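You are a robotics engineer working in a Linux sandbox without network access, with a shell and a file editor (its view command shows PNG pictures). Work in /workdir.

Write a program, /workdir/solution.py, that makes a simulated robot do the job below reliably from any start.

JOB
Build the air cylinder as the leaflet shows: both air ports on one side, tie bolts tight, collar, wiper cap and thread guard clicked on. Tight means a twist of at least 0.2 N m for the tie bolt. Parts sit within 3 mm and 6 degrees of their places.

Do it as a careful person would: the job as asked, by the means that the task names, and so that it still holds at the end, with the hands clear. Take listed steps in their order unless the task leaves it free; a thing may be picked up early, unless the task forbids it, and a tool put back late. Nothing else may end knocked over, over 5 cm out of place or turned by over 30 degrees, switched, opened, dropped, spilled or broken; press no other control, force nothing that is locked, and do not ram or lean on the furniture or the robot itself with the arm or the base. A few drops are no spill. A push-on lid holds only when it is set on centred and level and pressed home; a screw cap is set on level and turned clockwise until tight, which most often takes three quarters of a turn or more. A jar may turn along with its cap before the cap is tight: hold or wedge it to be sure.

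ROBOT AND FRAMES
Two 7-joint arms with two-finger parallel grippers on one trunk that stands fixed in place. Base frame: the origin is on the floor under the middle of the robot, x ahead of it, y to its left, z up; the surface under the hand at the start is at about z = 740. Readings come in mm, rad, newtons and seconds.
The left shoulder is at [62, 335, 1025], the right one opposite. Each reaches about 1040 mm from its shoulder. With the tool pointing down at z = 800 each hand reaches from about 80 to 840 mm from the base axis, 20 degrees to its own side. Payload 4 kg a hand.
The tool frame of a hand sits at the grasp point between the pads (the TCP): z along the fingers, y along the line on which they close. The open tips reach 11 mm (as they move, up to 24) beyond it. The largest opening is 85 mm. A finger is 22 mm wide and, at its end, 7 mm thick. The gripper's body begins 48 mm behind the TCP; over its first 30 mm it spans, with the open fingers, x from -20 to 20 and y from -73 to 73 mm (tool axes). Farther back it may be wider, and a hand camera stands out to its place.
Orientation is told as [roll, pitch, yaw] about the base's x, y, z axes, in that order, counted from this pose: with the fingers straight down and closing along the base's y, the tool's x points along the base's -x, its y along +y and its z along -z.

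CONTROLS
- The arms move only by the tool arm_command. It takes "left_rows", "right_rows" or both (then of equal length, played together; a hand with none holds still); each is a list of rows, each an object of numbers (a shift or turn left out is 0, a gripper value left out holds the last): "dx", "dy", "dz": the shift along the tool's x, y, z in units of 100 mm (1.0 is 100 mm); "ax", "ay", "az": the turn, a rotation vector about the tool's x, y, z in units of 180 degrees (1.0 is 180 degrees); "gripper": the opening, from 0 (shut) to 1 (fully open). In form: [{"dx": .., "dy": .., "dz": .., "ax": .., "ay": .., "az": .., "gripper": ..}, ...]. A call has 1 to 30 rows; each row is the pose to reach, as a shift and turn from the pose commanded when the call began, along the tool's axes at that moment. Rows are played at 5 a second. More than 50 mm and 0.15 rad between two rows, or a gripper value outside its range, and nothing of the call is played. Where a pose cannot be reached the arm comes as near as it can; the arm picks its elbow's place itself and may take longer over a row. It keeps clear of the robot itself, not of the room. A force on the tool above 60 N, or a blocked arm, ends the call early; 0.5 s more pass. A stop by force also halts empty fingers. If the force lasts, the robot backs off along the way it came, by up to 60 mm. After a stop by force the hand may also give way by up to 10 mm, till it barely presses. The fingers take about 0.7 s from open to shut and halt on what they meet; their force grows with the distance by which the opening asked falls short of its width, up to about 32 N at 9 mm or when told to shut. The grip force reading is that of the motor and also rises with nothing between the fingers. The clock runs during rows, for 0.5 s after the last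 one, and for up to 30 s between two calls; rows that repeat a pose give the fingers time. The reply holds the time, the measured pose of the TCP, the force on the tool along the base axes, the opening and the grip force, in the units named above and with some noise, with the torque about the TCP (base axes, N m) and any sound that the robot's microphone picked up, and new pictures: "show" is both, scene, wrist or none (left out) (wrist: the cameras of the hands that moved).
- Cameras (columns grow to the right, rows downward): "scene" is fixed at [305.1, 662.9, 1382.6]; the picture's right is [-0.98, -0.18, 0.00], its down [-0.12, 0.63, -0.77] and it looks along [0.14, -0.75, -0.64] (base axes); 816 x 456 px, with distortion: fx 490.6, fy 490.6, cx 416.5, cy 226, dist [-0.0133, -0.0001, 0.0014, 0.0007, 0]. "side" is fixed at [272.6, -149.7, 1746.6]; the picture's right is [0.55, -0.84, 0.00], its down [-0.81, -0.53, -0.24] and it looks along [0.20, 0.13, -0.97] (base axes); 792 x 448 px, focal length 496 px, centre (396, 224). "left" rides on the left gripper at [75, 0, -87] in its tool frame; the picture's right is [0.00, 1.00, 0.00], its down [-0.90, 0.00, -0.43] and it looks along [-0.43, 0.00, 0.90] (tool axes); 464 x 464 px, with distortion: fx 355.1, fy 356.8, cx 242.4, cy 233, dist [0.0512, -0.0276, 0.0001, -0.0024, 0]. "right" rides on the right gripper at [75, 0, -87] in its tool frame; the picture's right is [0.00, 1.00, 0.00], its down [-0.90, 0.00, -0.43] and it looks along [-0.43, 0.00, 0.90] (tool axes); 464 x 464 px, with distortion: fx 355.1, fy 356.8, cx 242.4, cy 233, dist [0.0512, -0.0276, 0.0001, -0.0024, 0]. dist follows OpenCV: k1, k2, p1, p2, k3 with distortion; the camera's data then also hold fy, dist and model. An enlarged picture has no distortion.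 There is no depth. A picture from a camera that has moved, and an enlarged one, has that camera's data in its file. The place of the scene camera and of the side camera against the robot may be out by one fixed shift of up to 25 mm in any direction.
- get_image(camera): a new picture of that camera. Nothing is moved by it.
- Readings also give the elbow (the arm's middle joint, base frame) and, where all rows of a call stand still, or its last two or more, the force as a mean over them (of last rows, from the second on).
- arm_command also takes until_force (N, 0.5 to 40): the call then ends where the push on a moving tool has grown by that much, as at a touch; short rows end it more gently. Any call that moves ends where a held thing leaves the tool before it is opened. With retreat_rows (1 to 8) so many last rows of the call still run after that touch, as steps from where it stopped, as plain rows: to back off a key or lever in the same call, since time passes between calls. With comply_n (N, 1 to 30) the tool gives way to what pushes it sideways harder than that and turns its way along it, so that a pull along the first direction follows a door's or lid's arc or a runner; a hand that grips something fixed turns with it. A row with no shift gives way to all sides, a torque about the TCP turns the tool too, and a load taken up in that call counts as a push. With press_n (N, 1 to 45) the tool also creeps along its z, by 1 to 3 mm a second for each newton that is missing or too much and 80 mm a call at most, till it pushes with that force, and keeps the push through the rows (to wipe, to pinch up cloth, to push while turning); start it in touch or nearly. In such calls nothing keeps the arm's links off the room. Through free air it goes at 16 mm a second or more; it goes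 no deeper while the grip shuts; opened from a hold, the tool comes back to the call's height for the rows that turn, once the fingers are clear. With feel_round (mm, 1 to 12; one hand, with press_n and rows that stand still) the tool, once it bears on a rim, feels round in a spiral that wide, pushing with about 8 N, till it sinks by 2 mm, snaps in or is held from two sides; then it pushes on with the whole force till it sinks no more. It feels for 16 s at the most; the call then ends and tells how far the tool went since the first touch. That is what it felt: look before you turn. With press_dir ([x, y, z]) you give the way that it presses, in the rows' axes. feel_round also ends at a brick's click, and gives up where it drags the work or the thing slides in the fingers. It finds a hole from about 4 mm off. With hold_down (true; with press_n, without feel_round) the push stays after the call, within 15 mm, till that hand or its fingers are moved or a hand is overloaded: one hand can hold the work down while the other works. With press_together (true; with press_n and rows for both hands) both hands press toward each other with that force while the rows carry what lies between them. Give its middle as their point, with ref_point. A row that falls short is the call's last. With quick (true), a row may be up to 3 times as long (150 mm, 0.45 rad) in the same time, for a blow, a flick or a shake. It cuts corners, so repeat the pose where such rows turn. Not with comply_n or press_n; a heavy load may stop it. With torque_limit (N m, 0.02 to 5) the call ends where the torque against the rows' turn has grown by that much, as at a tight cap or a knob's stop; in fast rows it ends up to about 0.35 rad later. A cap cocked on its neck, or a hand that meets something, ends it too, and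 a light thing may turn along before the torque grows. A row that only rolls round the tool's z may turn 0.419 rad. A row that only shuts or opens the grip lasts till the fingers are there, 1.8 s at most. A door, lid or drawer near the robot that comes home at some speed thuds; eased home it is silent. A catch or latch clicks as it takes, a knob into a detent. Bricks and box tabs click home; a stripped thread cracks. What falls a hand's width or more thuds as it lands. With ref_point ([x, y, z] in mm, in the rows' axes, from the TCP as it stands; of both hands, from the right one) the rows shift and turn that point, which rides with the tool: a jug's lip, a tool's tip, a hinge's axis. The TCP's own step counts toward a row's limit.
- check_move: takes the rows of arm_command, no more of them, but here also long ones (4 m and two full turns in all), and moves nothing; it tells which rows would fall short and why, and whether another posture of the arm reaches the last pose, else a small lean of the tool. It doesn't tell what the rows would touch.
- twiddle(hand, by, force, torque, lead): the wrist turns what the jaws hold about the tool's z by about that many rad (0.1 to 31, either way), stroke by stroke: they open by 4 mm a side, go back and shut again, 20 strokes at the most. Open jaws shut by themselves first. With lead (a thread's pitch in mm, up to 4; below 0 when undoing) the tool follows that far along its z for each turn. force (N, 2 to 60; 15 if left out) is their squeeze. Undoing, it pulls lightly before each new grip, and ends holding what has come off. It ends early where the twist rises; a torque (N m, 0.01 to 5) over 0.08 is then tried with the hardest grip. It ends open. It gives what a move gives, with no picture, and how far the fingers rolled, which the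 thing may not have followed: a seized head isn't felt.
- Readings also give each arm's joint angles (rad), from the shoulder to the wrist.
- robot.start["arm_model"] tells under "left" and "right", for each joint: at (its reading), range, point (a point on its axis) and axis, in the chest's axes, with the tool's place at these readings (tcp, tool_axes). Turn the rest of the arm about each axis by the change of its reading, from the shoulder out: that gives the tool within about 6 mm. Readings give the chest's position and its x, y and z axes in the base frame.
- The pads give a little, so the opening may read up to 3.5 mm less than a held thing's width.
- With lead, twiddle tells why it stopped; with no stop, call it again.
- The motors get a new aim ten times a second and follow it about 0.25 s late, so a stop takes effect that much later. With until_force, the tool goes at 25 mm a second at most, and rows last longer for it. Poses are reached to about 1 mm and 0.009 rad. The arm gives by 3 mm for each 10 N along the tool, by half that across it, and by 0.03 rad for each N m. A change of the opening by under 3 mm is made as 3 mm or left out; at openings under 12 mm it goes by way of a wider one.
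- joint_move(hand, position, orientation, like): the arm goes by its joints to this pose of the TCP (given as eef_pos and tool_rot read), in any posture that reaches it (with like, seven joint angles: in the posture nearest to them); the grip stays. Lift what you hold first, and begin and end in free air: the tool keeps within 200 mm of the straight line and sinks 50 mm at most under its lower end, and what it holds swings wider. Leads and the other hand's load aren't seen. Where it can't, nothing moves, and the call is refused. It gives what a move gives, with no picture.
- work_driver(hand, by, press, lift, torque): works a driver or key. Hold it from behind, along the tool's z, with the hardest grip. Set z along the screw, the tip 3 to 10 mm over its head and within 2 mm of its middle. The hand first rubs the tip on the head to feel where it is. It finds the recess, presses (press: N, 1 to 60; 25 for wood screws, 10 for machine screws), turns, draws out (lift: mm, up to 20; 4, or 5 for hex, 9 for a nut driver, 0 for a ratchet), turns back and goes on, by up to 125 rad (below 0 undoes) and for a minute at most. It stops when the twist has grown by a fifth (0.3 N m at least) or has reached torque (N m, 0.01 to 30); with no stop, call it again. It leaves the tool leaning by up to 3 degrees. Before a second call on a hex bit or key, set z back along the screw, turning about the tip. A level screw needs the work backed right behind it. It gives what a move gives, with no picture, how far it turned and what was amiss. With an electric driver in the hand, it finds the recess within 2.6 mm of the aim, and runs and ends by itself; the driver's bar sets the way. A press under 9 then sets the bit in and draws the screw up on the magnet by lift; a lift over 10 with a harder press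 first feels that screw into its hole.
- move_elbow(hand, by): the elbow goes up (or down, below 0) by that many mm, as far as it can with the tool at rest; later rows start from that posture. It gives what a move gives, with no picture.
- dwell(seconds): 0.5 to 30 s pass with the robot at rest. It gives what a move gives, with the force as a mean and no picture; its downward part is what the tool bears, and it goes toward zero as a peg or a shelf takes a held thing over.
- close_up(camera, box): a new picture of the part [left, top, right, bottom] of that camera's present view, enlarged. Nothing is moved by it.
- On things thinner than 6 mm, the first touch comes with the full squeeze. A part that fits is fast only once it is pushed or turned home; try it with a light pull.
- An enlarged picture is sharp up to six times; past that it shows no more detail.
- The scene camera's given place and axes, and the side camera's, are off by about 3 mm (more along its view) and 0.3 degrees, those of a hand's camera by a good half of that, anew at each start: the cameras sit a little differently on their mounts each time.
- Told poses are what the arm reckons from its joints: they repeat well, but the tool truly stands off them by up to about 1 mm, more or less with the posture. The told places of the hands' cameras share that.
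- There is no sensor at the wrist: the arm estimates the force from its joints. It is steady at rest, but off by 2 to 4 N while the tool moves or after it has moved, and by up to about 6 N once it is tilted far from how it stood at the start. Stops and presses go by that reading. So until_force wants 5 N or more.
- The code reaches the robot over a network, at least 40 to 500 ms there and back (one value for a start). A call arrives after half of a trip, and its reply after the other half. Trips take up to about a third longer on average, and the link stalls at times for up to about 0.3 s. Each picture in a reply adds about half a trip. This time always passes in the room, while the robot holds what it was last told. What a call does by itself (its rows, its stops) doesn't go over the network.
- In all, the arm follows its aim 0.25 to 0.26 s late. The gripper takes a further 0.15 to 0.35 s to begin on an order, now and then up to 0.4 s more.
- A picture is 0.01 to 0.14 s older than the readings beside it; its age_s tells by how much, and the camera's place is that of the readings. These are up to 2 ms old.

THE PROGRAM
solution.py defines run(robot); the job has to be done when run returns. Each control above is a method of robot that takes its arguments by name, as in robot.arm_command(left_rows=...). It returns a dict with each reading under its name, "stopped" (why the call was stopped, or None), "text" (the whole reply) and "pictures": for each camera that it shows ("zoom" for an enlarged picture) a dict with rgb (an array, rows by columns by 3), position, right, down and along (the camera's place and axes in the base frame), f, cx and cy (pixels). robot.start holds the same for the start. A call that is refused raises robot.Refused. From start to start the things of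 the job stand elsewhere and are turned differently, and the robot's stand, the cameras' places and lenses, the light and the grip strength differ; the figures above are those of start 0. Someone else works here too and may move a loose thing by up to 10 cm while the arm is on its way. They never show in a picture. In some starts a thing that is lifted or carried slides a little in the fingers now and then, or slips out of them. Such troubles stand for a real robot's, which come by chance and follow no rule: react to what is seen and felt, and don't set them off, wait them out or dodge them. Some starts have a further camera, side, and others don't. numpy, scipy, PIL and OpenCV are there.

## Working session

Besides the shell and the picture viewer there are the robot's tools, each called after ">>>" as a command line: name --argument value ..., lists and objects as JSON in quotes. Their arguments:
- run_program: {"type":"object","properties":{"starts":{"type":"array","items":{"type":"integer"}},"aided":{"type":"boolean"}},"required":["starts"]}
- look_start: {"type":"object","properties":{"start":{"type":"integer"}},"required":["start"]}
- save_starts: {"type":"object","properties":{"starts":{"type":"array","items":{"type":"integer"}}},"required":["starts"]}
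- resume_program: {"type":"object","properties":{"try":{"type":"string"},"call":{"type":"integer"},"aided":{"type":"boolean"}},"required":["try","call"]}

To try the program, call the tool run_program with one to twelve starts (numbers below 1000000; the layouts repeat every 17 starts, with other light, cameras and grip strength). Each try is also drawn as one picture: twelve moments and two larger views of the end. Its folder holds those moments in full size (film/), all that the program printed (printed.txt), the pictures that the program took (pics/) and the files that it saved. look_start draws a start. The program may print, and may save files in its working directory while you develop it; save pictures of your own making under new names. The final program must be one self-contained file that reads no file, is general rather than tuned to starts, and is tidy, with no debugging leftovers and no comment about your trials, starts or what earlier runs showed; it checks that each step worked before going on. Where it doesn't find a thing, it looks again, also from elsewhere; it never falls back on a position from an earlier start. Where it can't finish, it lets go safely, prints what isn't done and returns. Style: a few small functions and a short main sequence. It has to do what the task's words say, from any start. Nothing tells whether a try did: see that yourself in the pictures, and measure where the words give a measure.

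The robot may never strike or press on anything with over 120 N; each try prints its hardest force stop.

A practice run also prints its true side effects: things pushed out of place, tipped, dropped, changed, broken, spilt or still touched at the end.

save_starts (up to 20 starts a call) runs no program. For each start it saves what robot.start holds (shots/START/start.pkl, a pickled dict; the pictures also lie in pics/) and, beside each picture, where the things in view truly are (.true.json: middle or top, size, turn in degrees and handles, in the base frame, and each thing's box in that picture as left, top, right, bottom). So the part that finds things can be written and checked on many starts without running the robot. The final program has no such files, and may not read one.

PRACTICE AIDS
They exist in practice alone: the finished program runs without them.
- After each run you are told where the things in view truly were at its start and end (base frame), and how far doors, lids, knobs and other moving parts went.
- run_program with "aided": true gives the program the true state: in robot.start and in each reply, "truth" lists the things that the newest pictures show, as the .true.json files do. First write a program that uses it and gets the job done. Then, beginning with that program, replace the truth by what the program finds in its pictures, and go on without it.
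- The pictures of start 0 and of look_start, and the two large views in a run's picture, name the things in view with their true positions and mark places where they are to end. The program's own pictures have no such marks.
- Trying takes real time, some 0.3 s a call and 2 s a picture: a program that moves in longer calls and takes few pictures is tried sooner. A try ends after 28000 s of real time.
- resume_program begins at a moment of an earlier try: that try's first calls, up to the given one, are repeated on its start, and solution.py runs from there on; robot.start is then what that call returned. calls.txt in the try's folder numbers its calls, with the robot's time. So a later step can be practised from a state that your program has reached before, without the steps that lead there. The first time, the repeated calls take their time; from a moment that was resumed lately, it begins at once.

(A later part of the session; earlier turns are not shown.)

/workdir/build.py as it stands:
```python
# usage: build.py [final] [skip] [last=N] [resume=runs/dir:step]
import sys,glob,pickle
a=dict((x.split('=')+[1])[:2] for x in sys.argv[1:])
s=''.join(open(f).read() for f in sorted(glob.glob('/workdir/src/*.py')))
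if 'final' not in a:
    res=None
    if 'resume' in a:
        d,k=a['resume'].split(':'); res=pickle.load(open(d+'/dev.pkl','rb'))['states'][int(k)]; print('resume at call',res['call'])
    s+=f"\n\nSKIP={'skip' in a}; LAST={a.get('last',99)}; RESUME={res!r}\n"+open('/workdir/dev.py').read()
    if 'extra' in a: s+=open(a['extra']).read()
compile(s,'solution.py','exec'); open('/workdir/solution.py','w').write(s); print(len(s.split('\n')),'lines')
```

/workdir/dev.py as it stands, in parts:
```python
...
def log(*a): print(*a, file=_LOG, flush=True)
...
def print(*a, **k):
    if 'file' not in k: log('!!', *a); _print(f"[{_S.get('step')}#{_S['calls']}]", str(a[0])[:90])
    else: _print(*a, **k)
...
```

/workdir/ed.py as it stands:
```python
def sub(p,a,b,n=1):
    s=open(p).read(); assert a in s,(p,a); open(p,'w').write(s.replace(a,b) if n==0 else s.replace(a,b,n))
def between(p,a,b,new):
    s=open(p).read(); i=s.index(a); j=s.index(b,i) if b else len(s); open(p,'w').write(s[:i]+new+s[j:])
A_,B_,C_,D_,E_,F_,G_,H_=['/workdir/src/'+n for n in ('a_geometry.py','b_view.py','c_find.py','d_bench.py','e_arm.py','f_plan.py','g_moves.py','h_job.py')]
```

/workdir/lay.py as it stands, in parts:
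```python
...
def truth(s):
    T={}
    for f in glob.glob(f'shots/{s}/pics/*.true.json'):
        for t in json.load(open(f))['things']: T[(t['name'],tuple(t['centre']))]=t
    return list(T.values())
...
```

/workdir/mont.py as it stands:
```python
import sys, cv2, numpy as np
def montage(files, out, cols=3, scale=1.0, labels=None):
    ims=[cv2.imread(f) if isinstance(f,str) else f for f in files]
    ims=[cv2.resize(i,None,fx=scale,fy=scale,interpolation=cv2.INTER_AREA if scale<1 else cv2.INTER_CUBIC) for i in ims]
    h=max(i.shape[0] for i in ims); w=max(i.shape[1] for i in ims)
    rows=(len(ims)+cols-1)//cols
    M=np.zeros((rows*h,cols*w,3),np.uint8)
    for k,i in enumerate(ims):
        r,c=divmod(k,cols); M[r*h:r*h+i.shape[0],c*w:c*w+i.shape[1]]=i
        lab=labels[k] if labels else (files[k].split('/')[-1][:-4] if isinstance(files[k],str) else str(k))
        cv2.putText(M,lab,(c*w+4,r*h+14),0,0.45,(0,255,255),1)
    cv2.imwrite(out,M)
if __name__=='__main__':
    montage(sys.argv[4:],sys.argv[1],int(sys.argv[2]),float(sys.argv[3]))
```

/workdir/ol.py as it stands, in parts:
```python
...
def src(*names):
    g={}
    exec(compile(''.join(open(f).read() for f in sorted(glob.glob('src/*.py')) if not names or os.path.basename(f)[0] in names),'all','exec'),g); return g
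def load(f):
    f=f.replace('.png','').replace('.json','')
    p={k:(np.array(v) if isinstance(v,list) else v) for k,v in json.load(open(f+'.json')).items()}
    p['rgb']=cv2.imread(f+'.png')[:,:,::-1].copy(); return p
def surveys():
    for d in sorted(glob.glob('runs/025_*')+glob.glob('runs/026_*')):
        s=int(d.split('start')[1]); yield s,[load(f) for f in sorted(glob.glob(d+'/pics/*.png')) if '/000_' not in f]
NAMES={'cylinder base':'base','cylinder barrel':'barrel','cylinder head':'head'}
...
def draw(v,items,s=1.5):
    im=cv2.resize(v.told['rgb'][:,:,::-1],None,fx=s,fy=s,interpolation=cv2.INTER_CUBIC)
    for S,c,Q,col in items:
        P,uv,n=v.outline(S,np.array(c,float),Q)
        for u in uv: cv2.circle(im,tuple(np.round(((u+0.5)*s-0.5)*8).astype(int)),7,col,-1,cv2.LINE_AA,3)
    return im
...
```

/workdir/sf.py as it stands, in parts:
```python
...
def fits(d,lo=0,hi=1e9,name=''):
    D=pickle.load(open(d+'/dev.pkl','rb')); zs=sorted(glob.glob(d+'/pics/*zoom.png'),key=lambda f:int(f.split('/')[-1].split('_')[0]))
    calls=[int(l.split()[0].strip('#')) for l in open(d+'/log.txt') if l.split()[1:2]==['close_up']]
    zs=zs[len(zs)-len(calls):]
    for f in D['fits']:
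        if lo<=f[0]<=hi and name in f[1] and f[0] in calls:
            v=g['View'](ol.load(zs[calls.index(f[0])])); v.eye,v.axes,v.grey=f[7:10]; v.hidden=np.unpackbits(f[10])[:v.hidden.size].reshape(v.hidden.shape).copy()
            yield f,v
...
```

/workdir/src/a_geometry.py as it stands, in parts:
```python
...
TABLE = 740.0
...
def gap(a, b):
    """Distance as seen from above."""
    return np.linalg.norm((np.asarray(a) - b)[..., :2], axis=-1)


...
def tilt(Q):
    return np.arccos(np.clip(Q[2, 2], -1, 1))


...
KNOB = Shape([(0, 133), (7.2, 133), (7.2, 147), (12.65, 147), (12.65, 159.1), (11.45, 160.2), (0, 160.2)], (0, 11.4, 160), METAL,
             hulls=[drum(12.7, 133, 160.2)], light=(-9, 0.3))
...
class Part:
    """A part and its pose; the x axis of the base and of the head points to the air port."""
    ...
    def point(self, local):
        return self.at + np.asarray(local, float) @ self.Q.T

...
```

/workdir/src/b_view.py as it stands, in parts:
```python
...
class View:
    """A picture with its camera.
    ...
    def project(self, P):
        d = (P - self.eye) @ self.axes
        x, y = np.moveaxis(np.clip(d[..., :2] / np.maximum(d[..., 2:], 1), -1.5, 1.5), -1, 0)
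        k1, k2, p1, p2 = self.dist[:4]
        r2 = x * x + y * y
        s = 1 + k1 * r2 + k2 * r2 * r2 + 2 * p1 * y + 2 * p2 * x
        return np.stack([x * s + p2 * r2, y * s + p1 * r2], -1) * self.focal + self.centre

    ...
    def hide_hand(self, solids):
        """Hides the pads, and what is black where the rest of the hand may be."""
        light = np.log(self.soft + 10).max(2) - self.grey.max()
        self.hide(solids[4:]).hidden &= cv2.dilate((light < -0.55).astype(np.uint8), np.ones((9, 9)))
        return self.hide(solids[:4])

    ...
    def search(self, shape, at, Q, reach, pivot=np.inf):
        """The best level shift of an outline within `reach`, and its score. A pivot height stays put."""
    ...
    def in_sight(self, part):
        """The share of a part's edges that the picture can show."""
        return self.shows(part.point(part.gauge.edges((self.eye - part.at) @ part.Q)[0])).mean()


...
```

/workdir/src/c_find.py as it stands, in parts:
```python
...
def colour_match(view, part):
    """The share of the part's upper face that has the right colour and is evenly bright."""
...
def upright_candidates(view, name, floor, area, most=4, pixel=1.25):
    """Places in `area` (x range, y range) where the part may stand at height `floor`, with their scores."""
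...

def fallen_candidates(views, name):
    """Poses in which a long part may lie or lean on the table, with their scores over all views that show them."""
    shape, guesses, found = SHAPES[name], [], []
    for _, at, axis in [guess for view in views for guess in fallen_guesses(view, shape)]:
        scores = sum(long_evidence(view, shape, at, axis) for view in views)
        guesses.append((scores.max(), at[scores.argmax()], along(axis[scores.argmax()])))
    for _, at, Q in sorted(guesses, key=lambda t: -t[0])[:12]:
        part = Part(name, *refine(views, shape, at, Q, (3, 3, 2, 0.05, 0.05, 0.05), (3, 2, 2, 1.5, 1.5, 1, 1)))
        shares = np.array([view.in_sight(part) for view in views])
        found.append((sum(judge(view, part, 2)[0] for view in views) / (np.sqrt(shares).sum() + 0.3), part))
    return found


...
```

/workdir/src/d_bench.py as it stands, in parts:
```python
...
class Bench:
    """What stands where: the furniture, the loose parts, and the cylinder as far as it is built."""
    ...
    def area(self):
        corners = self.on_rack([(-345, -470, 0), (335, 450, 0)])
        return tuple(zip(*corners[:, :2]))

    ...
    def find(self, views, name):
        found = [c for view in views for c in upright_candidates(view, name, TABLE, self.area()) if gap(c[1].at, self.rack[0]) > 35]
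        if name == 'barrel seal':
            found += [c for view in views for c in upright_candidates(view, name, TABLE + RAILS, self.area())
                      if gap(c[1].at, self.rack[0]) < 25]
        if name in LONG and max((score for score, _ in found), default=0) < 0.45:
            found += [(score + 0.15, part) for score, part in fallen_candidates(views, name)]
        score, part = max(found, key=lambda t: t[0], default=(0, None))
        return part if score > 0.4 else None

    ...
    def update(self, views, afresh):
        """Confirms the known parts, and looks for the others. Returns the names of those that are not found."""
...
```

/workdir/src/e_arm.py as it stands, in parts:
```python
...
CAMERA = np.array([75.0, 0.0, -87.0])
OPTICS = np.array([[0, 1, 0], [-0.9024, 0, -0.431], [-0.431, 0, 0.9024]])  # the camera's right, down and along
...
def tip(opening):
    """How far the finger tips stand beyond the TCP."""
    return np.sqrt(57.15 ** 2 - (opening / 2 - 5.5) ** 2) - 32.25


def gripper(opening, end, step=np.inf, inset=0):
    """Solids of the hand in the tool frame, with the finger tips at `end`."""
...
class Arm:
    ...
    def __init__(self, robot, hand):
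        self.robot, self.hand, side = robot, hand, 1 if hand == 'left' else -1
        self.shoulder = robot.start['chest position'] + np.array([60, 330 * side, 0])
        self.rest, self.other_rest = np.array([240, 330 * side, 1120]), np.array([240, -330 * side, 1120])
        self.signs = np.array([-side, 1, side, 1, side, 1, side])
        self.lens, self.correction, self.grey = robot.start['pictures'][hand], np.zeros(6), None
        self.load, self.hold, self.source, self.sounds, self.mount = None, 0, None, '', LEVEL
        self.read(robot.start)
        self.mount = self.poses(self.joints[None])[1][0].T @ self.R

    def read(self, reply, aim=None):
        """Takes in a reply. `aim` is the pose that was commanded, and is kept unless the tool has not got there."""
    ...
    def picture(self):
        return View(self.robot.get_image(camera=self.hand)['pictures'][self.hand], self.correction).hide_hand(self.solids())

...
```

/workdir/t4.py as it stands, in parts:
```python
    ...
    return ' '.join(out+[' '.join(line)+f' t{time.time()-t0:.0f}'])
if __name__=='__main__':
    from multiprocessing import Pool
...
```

```bash
cd /workdir; cat > t13.py <<'E'
# re-run a survey of a logged run: t13.py 035_38:k ...   (k-th survey, negative from the end)
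from ol import *
import pickle,sys
G=src(); globals().update(G)
def surveys_of(d):
    L=open(d+'/log.txt').read().split('\n')
    fs=sorted([f for f in glob.glob(d+'/pics/*.png') if ('left' in f or 'right' in f) and '/000_' not in f],key=lambda f:int(f.split('/')[-1].split('_')[0]))
    n=sum('get_image' in l and 'scene' not in l for l in L); fs=fs[len(fs)-n:]; out=[]; k=0; step=0; cur=[]
    for l in L:
        if l.startswith('===='): step=int(l.split()[2])
        if l.startswith('>> survey'): cur=[]
        if 'get_image' in l and 'scene' not in l:
            cur.append((fs[k],l.split()[2])); k+=1
            if len(cur)==6: out.append((step,int(l.split()[0][1:]),cur))
    return out
def hand(p):
    R=np.array([p['right'],p['down'],p['along']]).T@OPTICS; at=p['position']-R@CAMERA
    return [at+s@R.T for s in gripper(85,tip(85)+1)[:11]]
def state(d,step):
    b=Bench(); corr={'left':np.zeros(6),'right':np.zeros(6)}
    if step and os.path.exists(d+'/dev.pkl'):
        st=pickle.load(open(d+'/dev.pkl','rb'))['states'][step]; P=lambda L:[Part(n,np.array(a),np.array(Q)) for n,a,Q in L]
        b.rack,b.leaflet=[tuple(map(np.array,st[k])) for k in('rack','leaflet')]; b.loose,b.built=P(st['loose']),P(st['built'])
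        corr={h:np.array(a[0]) for h,a in zip(('left','right'),st['arms'])}
    return b,corr
def one(spec):
    a=spec.split(':'); d=glob.glob('runs/'+a[0].replace('_','_*')+'*')[0]; step,call,cur=surveys_of(d)[int(a[1])]
    b,corr=state(d,step); views=[View(p,corr[h]).hide_hand(hand(p)) for p,h in ((load(f),h) for f,h in cur)]
    t0=time.time(); fc=G['fallen_candidates']; notes=[]
    def spy(views,name):
        r=fc(views,name); notes.append((name,sorted([round(s,2) for s,_ in r])[::-1][:5])); return r
    G['fallen_candidates']=spy
    miss=b.update(views,int(a[2]) if a[2:] else 0); G['fallen_candidates']=fc
    odd=[p for p in b.loose if tilt(p.Q)>0.1]
    print(spec,'step',step,'call',call,f'{time.time()-t0:.0f}s missing',miss,'racked',sum(p.gauge is KNOB for p in b.loose),[(p.name,p.at.round(),round(tilt(p.Q),2)) for p in odd],notes,flush=True)
    for v in views: v.hidden[:]=0
    ims=[draw(v,[(p.shape,p.at,p.Q,(0,255,0)) for p in odd],1.0) for v in views]
    if len(sys.argv)==2: return ims,[spec]*6
    ks=np.argsort([-sum(v.in_sight(p) for p in odd) for v in views])[:2]
    return [ims[k] for k in ks],[spec]*2
if __name__=='__main__':
    from multiprocessing import Pool
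    R=Pool(2).map(one,sys.argv[1:],1); ims=sum([r[0] for r in R],[])
    montage(ims,'m1.png',3 if len(ims)<=6 else 4,1.0 if len(ims)<=6 else 0.85,sum([r[1] for r in R],[]))
E
time python3 t13.py 033_36:-1 033_37:-1 035_38:-1 035_39:-1 035_40:0 035_40:1
```

```text
033_36:-1 step 14 call 747 34s missing [] racked 2 [('tie bolt', array([374.,  42., 742.]), np.float64(1.49))] [('tie bolt', [np.float64(0.3), np.float64(0.29), np.float64(0.26), np.float64(0.26), np.float64(0.26)]), ('tie bolt', [np.float64(0.26), np.float64(0.26), np.float64(0.26), np.float64(0.26), np.float64(0.26)])]
035_38:-1 step 16 call 833 1s missing [] racked 1 [] []
035_39:-1 step 15 call 911 14s missing [] racked 1 [('tie bolt', array([ 774., -336.,  743.]), np.float64(1.52))] [('tie bolt', [np.float64(0.43), np.float64(0.42), np.float64(0.42), np.float64(0.3), np.float64(0.27)])]
035_40:0 step 0 call 26 29s missing ['piston rod'] racked 4 [] [('piston rod', [np.float64(0.11), np.float64(0.11), np.float64(0.11), np.float64(0.08), np.float64(0.08)])]
033_37:-1 step 13 call 653 84s missing [] racked 3 [('tie bolt', array([ 396., -119.,  741.]), np.float64(1.5))] [('tie bolt', [np.float64(0.51), np.float64(0.51), np.float64(0.51), np.float64(0.51), np.float64(0.51)]), ('tie bolt', [np.float64(0.24), np.float64(0.23), np.float64(0.22), np.float64(0.22), np.float64(0.22)]), ('tie bolt', [np.float64(0.24), np.float64(0.23), np.float64(0.22), np.float64(0.22), np.float64(0.22)]), ('tie bolt', [np.float64(0.24), np.float64(0.23), np.float64(0.22), np.float64(0.22), np.float64(0.22)])]
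035_40:1 step 0 call 50 22s missing ['piston rod'] racked 4 [] [('piston rod', [np.float64(0.16), np.float64(0.13), np.float64(0.13), np.float64(0.12), np.float64(0.12)])]
real	1m41.369s
user	3m4.745s
sys	0m10.773s
```

View /workdir/m1.png

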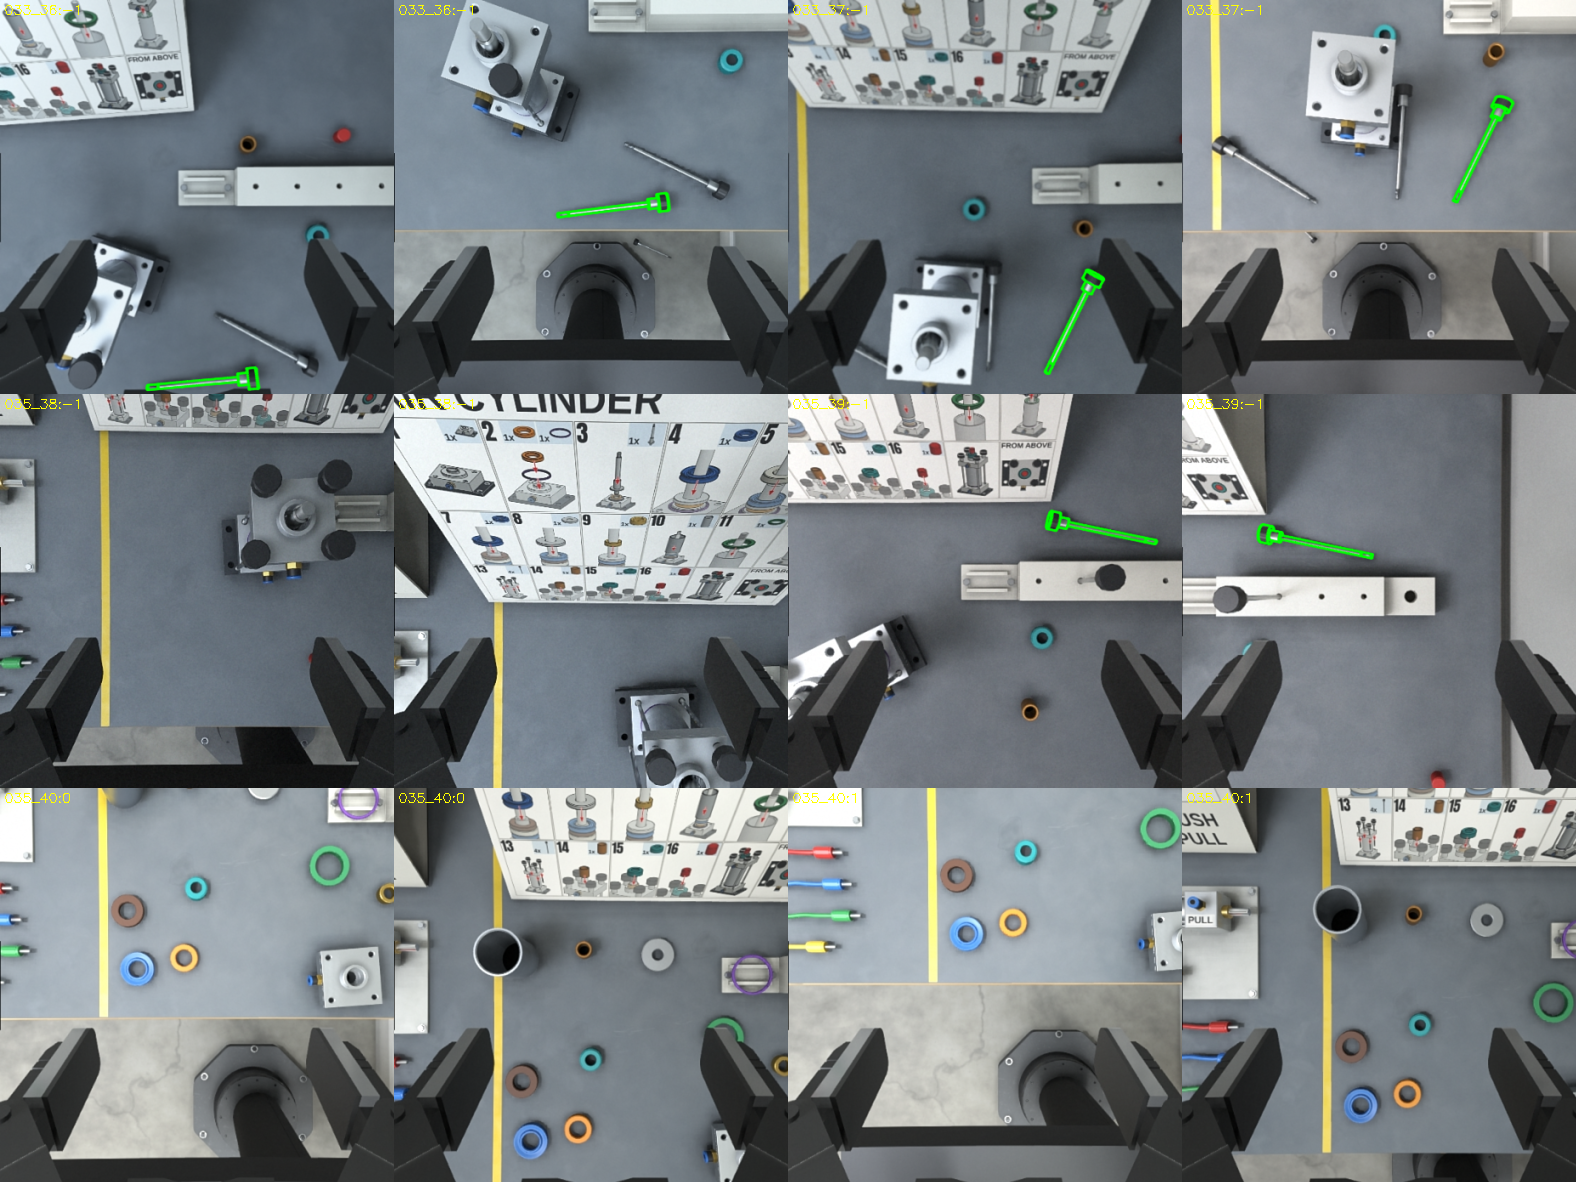

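```bash
cd /workdir; cat > t14.py <<'E'
# show best fallen candidates: t14.py 035_40:0 name
from t13 import *
a=sys.argv[1].split(':'); name=sys.argv[2]; d=glob.glob('runs/'+a[0].replace('_','_*')+'*')[0]; step,call,cur=surveys_of(d)[int(a[1])]
b,corr=state(d,step); views=[View(p,corr[h]).hide_hand(hand(p)) for p,h in ((load(f),h) for f,h in cur)]
fc=G['fallen_candidates']; got=[]
def spy(views,n):
    r=fc(views,n)
    if n==name: got.append((r,[v.hidden.copy() for v in views]))
    return r
G['fallen_candidates']=spy; b.update(views,1)
r,hid=got[int(sys.argv[3]) if sys.argv[3:] else 0]; r=sorted(r,key=lambda t:-t[0])
for v,h in zip(views,hid): v.hidden=h
for s,p in r[:6]: print(round(s,2),p.at.round(),p.Q[:,2],[(round(v.search(p.shape,p.at,p.Q,2)[1],2),round(colour_match(v,p),2),round(v.in_sight(p),2)) for v in views if v.in_sight(p)>0.05])
p=r[0][1]; ims=[]
for v in views:
    if v.in_sight(p)>0.05:
        im=draw(v,[(p.shape,p.at,p.Q,(0,255,0))],3.0); c=(v.project(p.point([0,0,80]))*3).astype(int).clip(250,3*464-250)
        cs=cv2.findContours(cv2.resize(v.hidden,None,fx=3,fy=3),cv2.RETR_EXTERNAL,cv2.CHAIN_APPROX_SIMPLE)[0]; cv2.drawContours(im,cs,-1,(0,0,255),1)
        ims.append(im[c[1]-250:c[1]+250,c[0]-250:c[0]+250])
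montage(ims,'m1.png',3,1.0)
E
python3 t14.py 035_40:0 'piston rod' | sed 's/np.float64//g'; python3 -c "
from lay import truth
print([t for t in truth(6) if 'rod' in t['name']])"
```

```text
0.11 [417.  75. 769.] [-0.02 -0.99 -0.12] [((0.17), (0.92), (0.81)), ((0.05), (0.97), (0.09)), ((0.12), (0.93), (0.89)), ((0.04), (0.96), (0.12)), ((0.2), (0.99), (0.24))]
0.11 [ 690. -482.  753.] [-1.    0.01  0.03] [((0.2), (0.76), (1.0)), ((0.12), (0.83), (1.0))]
0.11 [ 510. -480.  761.] [ 1.   -0.02 -0.07] [((0.17), (0.82), (1.0)), ((0.13), (0.86), (1.0))]
0.08 [ 640. -481.  756.] [-0.99  0.04  0.13] [((0.15), (0.78), (0.96)), ((0.1), (0.78), (1.0))]
0.08 [ 641. -481.  760.] [-1.   -0.   -0.01] [((0.17), (0.78), (0.97)), ((0.05), (0.79), (1.0))]
0.07 [ 623. -480.  761.] [ 1.   -0.01 -0.04] [((0.18), (0.75), (1.0)), ((0.02), (0.81), (0.75))]
[{'name': 'piston rod', 'centre': [697.0, -440.0, 812.0], 'size': [48.0, 48.0, 176.0], 'yaw': 86.0, 'tilt': 40, 'foot_top_z': [728.0, 896.0]}]
```

View /workdir/m1.png

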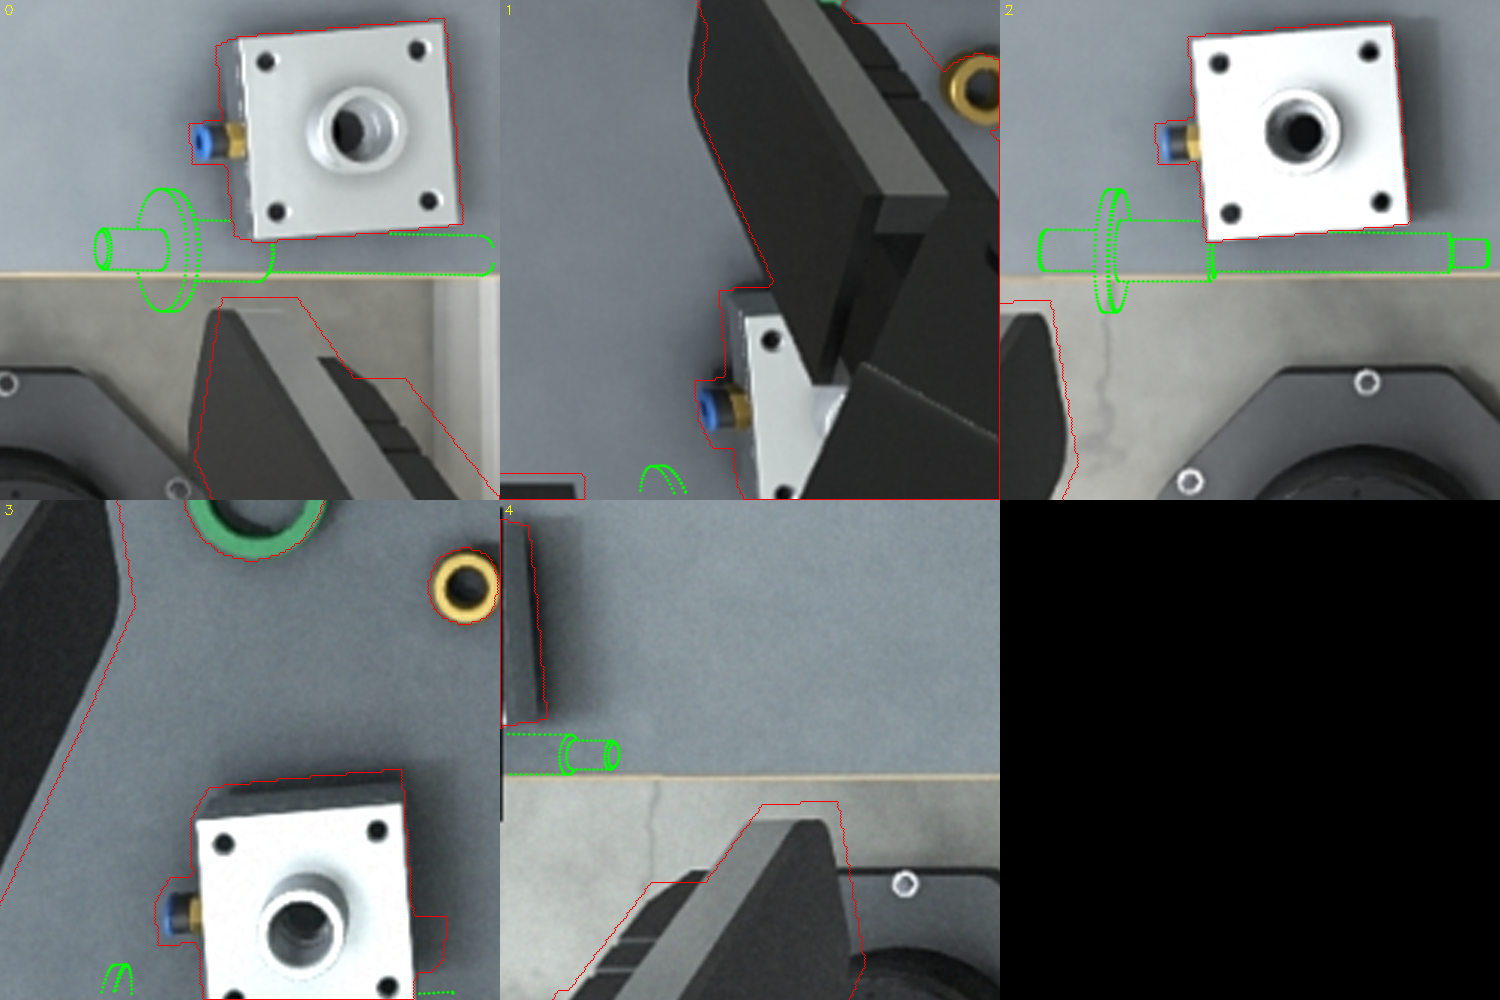

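```bash
cd /workdir; cat > /tmp/v.py <<'E'
import sys; sys.path.insert(0,'/workdir')
from t13 import *
d='runs/035_start40'; ims=[]
for k in (0,1,2):
    step,call,cur=surveys_of(d)[k]
    ims+=[cur[3][0],cur[4][0],cur[5][0]]
montage(ims[:9],'m1.png',3,1.0)
E
python3 /tmp/v.py
```

```text
(no output)
```

View /workdir/m1.png

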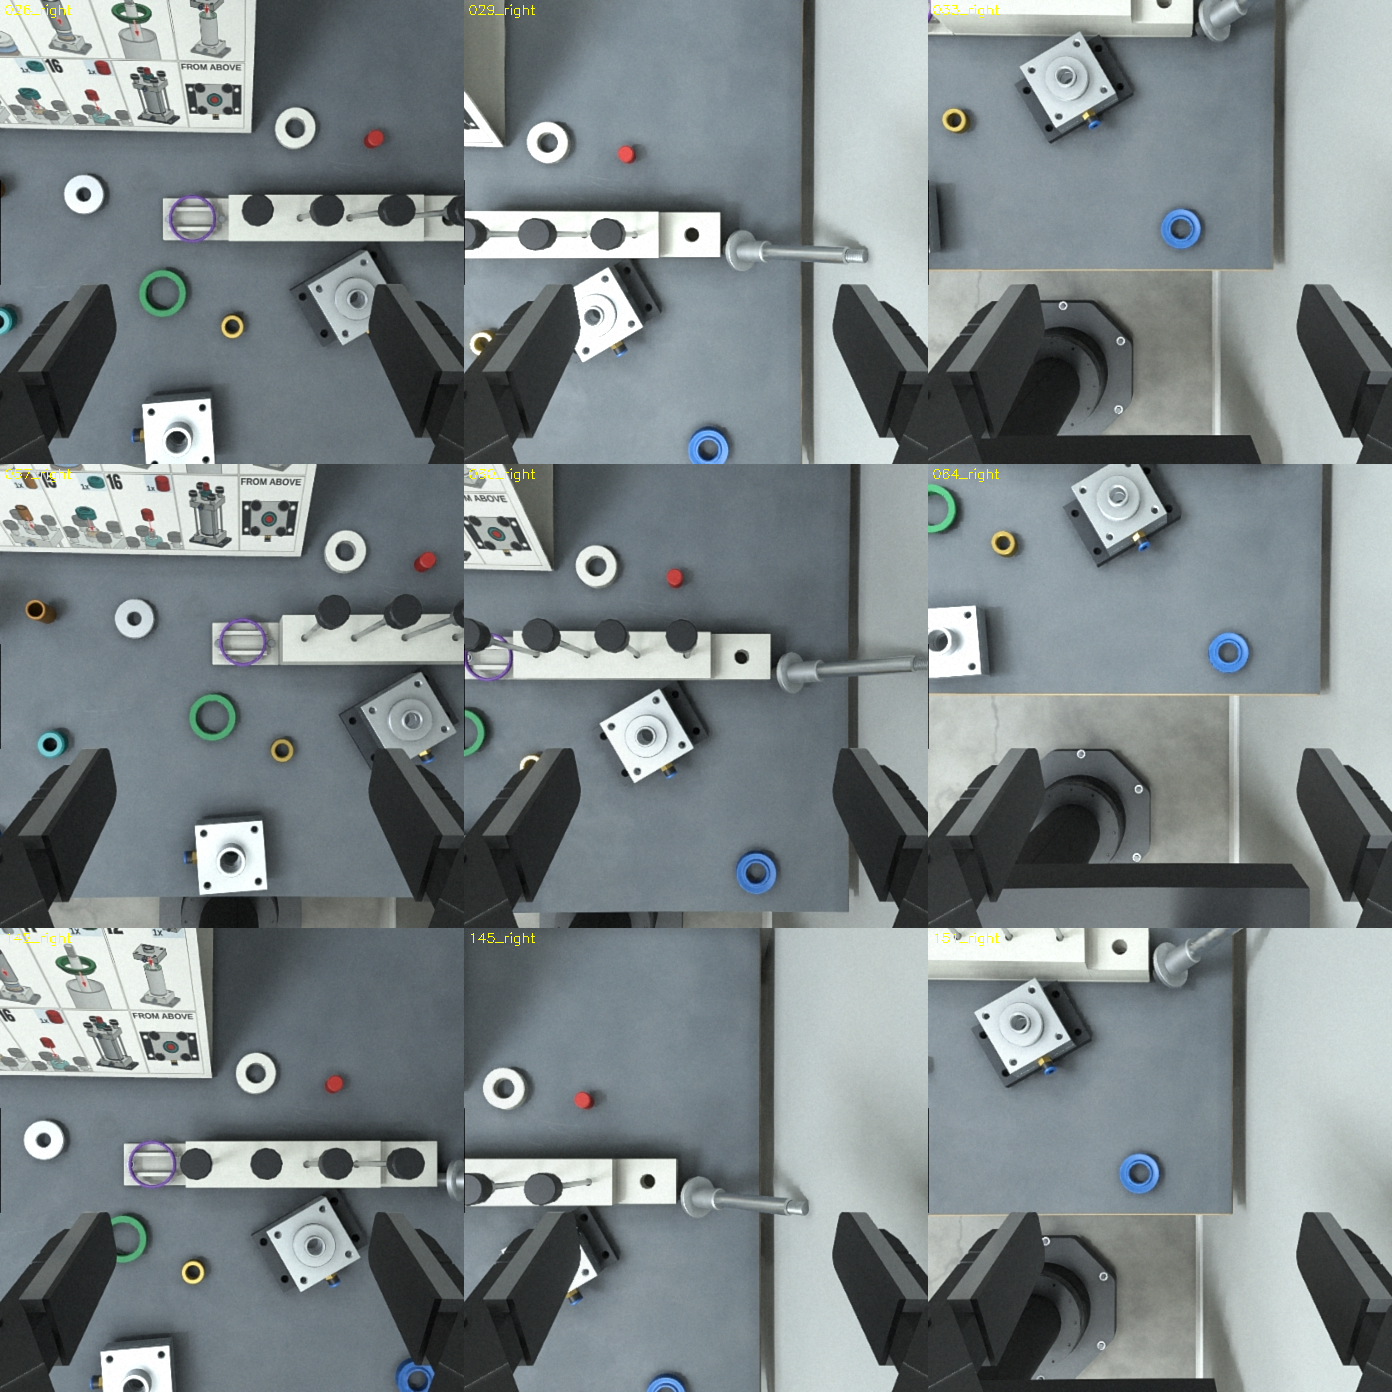

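```bash
cd /workdir; cat > /tmp/e.py <<'E'
from ed import *
sub(D_,"""        found = [c for view in views for c in upright_candidates(view, name, TABLE, self.area()) if gap(c[1].at, self.rack[0]) > 35]
""","""        found = [c for view in views * (name != 'tie bolt') for c in upright_candidates(view, name, TABLE, self.area())
                 if gap(c[1].at, self.rack[0]) > 35]
""")
E
python3 /tmp/e.py; python3 build.py
```

```text
1612 lines
```

>>> run_program --starts '[43,44,45,48]'

```text
start 43: the program ran to its end; ended at 1828 s after 744 calls; force stops 0; side effects: none; picture: runs/036_start43/film.png
truly, at the start (base frame, mm): cylinder base middle [462.0, 77.0, 762.0], turned -91.0 degrees; barrel seal middle [565.0, -40.0, 755.0], turned -90.0 degrees; bumper ring middle [317.0, 109.0, 744.0], turned -20.0 degrees; piston rod middle [723.0, -178.0, 828.0], turned 71.0 degrees; piston seal middle [363.0, 29.0, 744.0], turned -176.0 degrees; guide ring middle [379.0, -285.0, 745.0], turned 63.0 degrees; magnet ring middle [423.0, 239.0, 744.0], turned 103.0 degrees; piston seal middle [314.0, -128.0, 744.0], turned -96.0 degrees; piston disc middle [366.0, -45.0, 744.0], turned -107.0 degrees; cylinder barrel middle [332.0, 191.0, 788.0], turned 87.0 degrees; stepped seal middle [601.0, 49.0, 745.0], turned -86.0 degrees; cylinder head middle [453.0, -174.0, 759.0], turned -91.0 degrees; guide bush middle [552.0, 167.0, 753.0], turned -60.0 degrees; tie bolt middle [566.0, -111.0, 826.0], turned -90.0 degrees; tie bolt middle [566.0, -167.0, 826.0], turned -90.0 degrees; tie bolt middle [566.0, -223.0, 826.0], turned -90.0 degrees
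truly, at the end (base frame, mm): cylinder base middle [459.0, 77.0, 762.0], turned -91.0 degrees; barrel seal middle [467.0, 77.0, 776.0], turned -137.0 degrees; bumper ring middle [468.0, 77.0, 784.0], turned 61.0 degrees; piston rod middle [468.0, 77.0, 852.0], turned 115.0 degrees; piston seal middle [468.0, 78.0, 825.0], turned 47.0 degrees; guide ring middle [468.0, 78.0, 808.0], turned -115.0 degrees; magnet ring middle [468.0, 77.0, 817.0], turned 159.0 degrees; piston seal middle [468.0, 78.0, 798.0], turned 142.0 degrees; piston disc middle [468.0, 77.0, 834.0], turned 54.0 degrees; cylinder barrel middle [467.0, 78.0, 826.0], turned 146.0 degrees; stepped seal middle [467.0, 78.0, 873.0], turned 63.0 degrees; cylinder head middle [459.0, 78.0, 890.0], turned -92.0 degrees; guide bush middle [552.0, 167.0, 753.0], turned -60.0 degrees; tie bolt middle [565.0, -108.0, 826.0], turned -83.0 degrees; tie bolt middle [565.0, -142.0, 855.0], turned -103.0 degrees; tie bolt middle [566.0, -223.0, 826.0], turned -90.0 degrees
[14#498] Trouble: the tie bolt does not go in
[14#536] Trouble: a tie bolt is not found
[14#568] Trouble: a tie bolt is not found
[14#602] Trouble: a tie bolt is not found
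[14#634] Trouble: a tie bolt is not found
[14#666] Trouble: a tie bolt is not found
[14#700] Trouble: a tie bolt is not found
[14#740] Trouble: the fingers do not get down round the tie bolt
[14#740] Not done: set in tie bolt 2; set in tie bolt 3; set in tie bolt 4; tighten the tie bolts; 
MB 338 t 1828.4 real 779 calls 744

start 44: the program ran to its end; ended at 259 s after 93 calls; force stops 0; side effects: cyl base is still touched; picture: runs/036_start44/film.png
truly, at the start (base frame, mm): cylinder base middle [718.0, 28.0, 762.0], turned 88.0 degrees; barrel seal middle [715.0, -90.0, 755.0], turned -90.0 degrees; bumper ring middle [444.0, 36.0, 744.0], turned 152.0 degrees; piston rod middle [594.0, -174.0, 828.0], turned 145.0 degrees; piston seal middle [515.0, 187.0, 744.0], turned 8.0 degrees; guide ring middle [513.0, -282.0, 745.0], turned 23.0 degrees; magnet ring middle [539.0, 78.0, 744.0], turned -147.0 degrees; piston seal middle [463.0, -79.0, 744.0], turned -24.0 degrees; piston disc middle [612.0, -330.0, 744.0], turned -66.0 degrees; cylinder barrel middle [667.0, 275.0, 788.0], turned 71.0 degrees; stepped seal middle [617.0, 184.0, 745.0], turned -172.0 degrees; cylinder head middle [817.0, -281.0, 759.0], turned -75.0 degrees; guide bush middle [635.0, 98.0, 753.0], turned 78.0 degrees; tie bolt middle [716.0, -161.0, 826.0], turned -90.0 degrees; tie bolt middle [716.0, -217.0, 826.0], turned -90.0 degrees; tie bolt middle [716.0, -273.0, 826.0], turned -90.0 degrees
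truly, at the end (base frame, mm): cylinder base middle [681.0, 49.0, 764.0], turned 87.0 degrees; barrel seal middle [715.0, -90.0, 755.0], turned -90.0 degrees; bumper ring middle [444.0, 36.0, 744.0], turned 152.0 degrees; piston rod middle [594.0, -174.0, 828.0], turned 145.0 degrees; piston seal middle [515.0, 187.0, 744.0], turned 8.0 degrees; guide ring middle [513.0, -282.0, 745.0], turned 23.0 degrees; magnet ring middle [539.0, 78.0, 744.0], turned -147.0 degrees; piston seal middle [463.0, -79.0, 744.0], turned -24.0 degrees; piston disc middle [612.0, -330.0, 744.0], turned -66.0 degrees; cylinder barrel middle [667.0, 275.0, 788.0], turned 71.0 degrees; stepped seal middle [617.0, 184.0, 745.0], turned -172.0 degrees; cylinder head middle [817.0, -281.0, 759.0], turned -75.0 degrees; guide bush middle [596.0, 102.0, 753.0], turned 72.0 degrees; tie bolt middle [716.0, -161.0, 826.0], turned -90.0 degrees; tie bolt middle [716.0, -217.0, 826.0], turned -90.0 degrees; tie bolt middle [716.0, -273.0, 826.0], turned -90.0 degrees
[0#71] Trouble: stopped in row 5 (left hand): the arm was blocked; the commanded pose is now the 
[0#72] Trouble: stopped in row 3 (left hand): the arm was blocked; the commanded pose is now the 
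[0#73] Trouble: stopped in row 3 (left hand): the arm was blocked; the commanded pose is now the 
[0#74] Trouble: stopped in row 3 (left hand): the arm was blocked; the commanded pose is now the 
[0#75] Trouble: stopped in row 3 (left hand): the arm was blocked; the commanded pose is now the 
[0#76] Trouble: stopped in row 3 (left hand): the arm was blocked; the commanded pose is now the 
[0#77] Trouble: stopped in row 3 (left hand): the arm was blocked; the commanded pose is now the 
[0#81] Trouble: the left hand falls short of its goal
[0#81] Not done: find the parts; mount the barrel seal; mount the bumper ring; mount the piston r
[0#93] The hands could not be parked: stopped in row 1 (left hand): the arm was blocked; the comm
MB 304 t 258.5 real 108 calls 93

start 45: the program ran to its end; ended at 3406 s after 1133 calls; force stops 0; side effects: none; picture: runs/036_start45/film.png
truly, at the start (base frame, mm): cylinder base middle [461.0, 73.0, 762.0], turned -92.0 degrees; barrel seal middle [565.0, -40.0, 755.0], turned -90.0 degrees; bumper ring middle [356.0, -7.0, 744.0], turned -136.0 degrees; piston rod middle [666.0, -235.0, 828.0], turned -177.0 degrees; piston seal middle [320.0, -105.0, 744.0], turned 89.0 degrees; guide ring middle [389.0, -197.0, 745.0], turned 57.0 degrees; magnet ring middle [420.0, 212.0, 744.0], turned -61.0 degrees; piston seal middle [299.0, -213.0, 744.0], turned -16.0 degrees; piston disc middle [307.0, 158.0, 744.0], turned -60.0 degrees; cylinder barrel middle [452.0, -94.0, 788.0], turned -150.0 degrees; stepped seal middle [572.0, 288.0, 745.0], turned -163.0 degrees; cylinder head middle [446.0, -365.0, 759.0], turned -113.0 degrees; guide bush middle [534.0, 196.0, 753.0], turned 2.0 degrees; tie bolt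 middle [566.0, -111.0, 826.0], turned -90.0 degrees; tie bolt middle [566.0, -167.0, 826.0], turned -90.0 degrees; tie bolt middle [566.0, -223.0, 826.0], turned -90.0 degrees
truly, at the end (base frame, mm): cylinder base middle [452.0, 66.0, 762.0], turned 105.0 degrees; barrel seal middle [444.0, 65.0, 776.0], turned 60.0 degrees; bumper ring middle [444.0, 64.0, 784.0], turned 99.0 degrees; piston rod middle [444.0, 65.0, 852.0], turned -156.0 degrees; piston seal middle [443.0, 65.0, 825.0], turned 64.0 degrees; guide ring middle [444.0, 65.0, 808.0], turned 32.0 degrees; magnet ring middle [443.0, 65.0, 817.0], turned 131.0 degrees; piston seal middle [443.0, 65.0, 798.0], turned -177.0 degrees; piston disc middle [443.0, 65.0, 834.0], turned -168.0 degrees; cylinder barrel middle [443.0, 65.0, 826.0], turned -134.0 degrees; stepped seal middle [444.0, 64.0, 873.0], turned 166.0 degrees; cylinder head middle [451.0, 66.0, 890.0], turned 105.0 degrees; guide bush middle [443.0, 64.0, 905.0], turned 2.0 degrees; tie bolt middle [481.0, 43.0, 844.0], turned 165.0 degrees; tie bolt middle [407.0, 86.0, 844.0], turned -83.0 degrees; tie bolt middle [465.0, 101.0, 844.0], turned -169.0 degrees
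[1#86] Trouble: the cylinder does not stand where it stood
[6#238] Trouble: the fingers missed the magnet ring
[6#285] Trouble: the magnet ring slipped out of the fingers
[20#869] Trouble: the thread guard is not home
[20#908] Trouble: the thread guard is not home
[20#941] Trouble: the fingers missed the thread guard
[20#982] Trouble: the thread guard is not home
[20#1015] Trouble: the fingers missed the thread guard
[20#1055] Trouble: the thread guard is not home
[20#1090] Trouble: the fingers missed the thread guard
[20#1131] Trouble: the thread guard is not home
[20#1131] Not done: mount the thread guard
MB 343 t 3405.4 real 2116 calls 1133

start 48: the program ran to its end; ended at 2385 s after 923 calls; force stops 0; side effects: none; picture: runs/036_start48/film.png
truly, at the start (base frame, mm): cylinder base middle [439.0, 54.0, 762.0], turned -91.0 degrees; barrel seal middle [565.0, -40.0, 755.0], turned -90.0 degrees; bumper ring middle [329.0, 21.0, 744.0], turned 67.0 degrees; piston rod middle [305.0, -250.0, 828.0], turned -81.0 degrees; piston seal middle [497.0, -89.0, 744.0], turned 93.0 degrees; guide ring middle [676.0, -219.0, 745.0], turned 137.0 degrees; magnet ring middle [468.0, 269.0, 744.0], turned -135.0 degrees; piston seal middle [540.0, 37.0, 744.0], turned 50.0 degrees; piston disc middle [416.0, -58.0, 744.0], turned 12.0 degrees; cylinder barrel middle [348.0, 254.0, 788.0], turned -74.0 degrees; stepped seal middle [571.0, 133.0, 745.0], turned -150.0 degrees; cylinder head middle [432.0, -257.0, 759.0], turned -83.0 degrees; guide bush middle [299.0, 131.0, 753.0], turned -132.0 degrees; tie bolt middle [566.0, -111.0, 826.0], turned -90.0 degrees; tie bolt middle [566.0, -167.0, 826.0], turned -90.0 degrees; tie bolt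 middle [566.0, -223.0, 826.0], turned -90.0 degrees
truly, at the end (base frame, mm): cylinder base middle [433.0, 55.0, 762.0], turned -90.0 degrees; barrel seal middle [441.0, 55.0, 776.0], turned -136.0 degrees; bumper ring middle [442.0, 55.0, 784.0], turned 114.0 degrees; piston rod middle [442.0, 55.0, 852.0], turned -148.0 degrees; piston seal middle [442.0, 55.0, 798.0], turned -139.0 degrees; guide ring middle [442.0, 55.0, 808.0], turned 160.0 degrees; magnet ring middle [442.0, 55.0, 817.0], turned 9.0 degrees; piston seal middle [442.0, 55.0, 825.0], turned 47.0 degrees; piston disc middle [442.0, 55.0, 834.0], turned 137.0 degrees; cylinder barrel middle [442.0, 55.0, 826.0], turned -43.0 degrees; stepped seal middle [442.0, 55.0, 873.0], turned -16.0 degrees; cylinder head middle [434.0, 55.0, 890.0], turned -91.0 degrees; guide bush middle [299.0, 131.0, 753.0], turned -132.0 degrees; tie bolt middle [472.0, 85.0, 851.0], turned 12.0 degrees; tie bolt middle [489.0, -222.0, 748.0], turned -9.0 degrees; tie bolt middle [471.0, 25.0, 851.0], turned -31.0 degrees
[14#474] Trouble: the tie bolt does not go in
[16#625] Trouble: the tie bolt does not go in
[16#673] Trouble: stopped in row 14 (right hand): the arm was blocked (upper arm on something outsi
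[16#706] Trouble: a tie bolt is not found
[16#748] Trouble: stopped in row 14 (right hand): the arm was blocked (upper arm on something outsi
[16#791] Trouble: stopped in row 17 (right hand): the arm was blocked (upper arm on something outsi
[16#834] Trouble: stopped in row 17 (right hand): the arm was blocked (upper arm on something outsi
[16#877] Trouble: stopped in row 13 (right hand): the arm was blocked (upper arm on something outsi
[16#920] Trouble: stopped in row 14 (right hand): the arm was blocked (upper arm on something outsi
[16#920] Not done: set in tie bolt 4; tighten the tie bolts; mount the guide bush; mount the wiper 
MB 335 t 2384.5 real 965 calls 923
```

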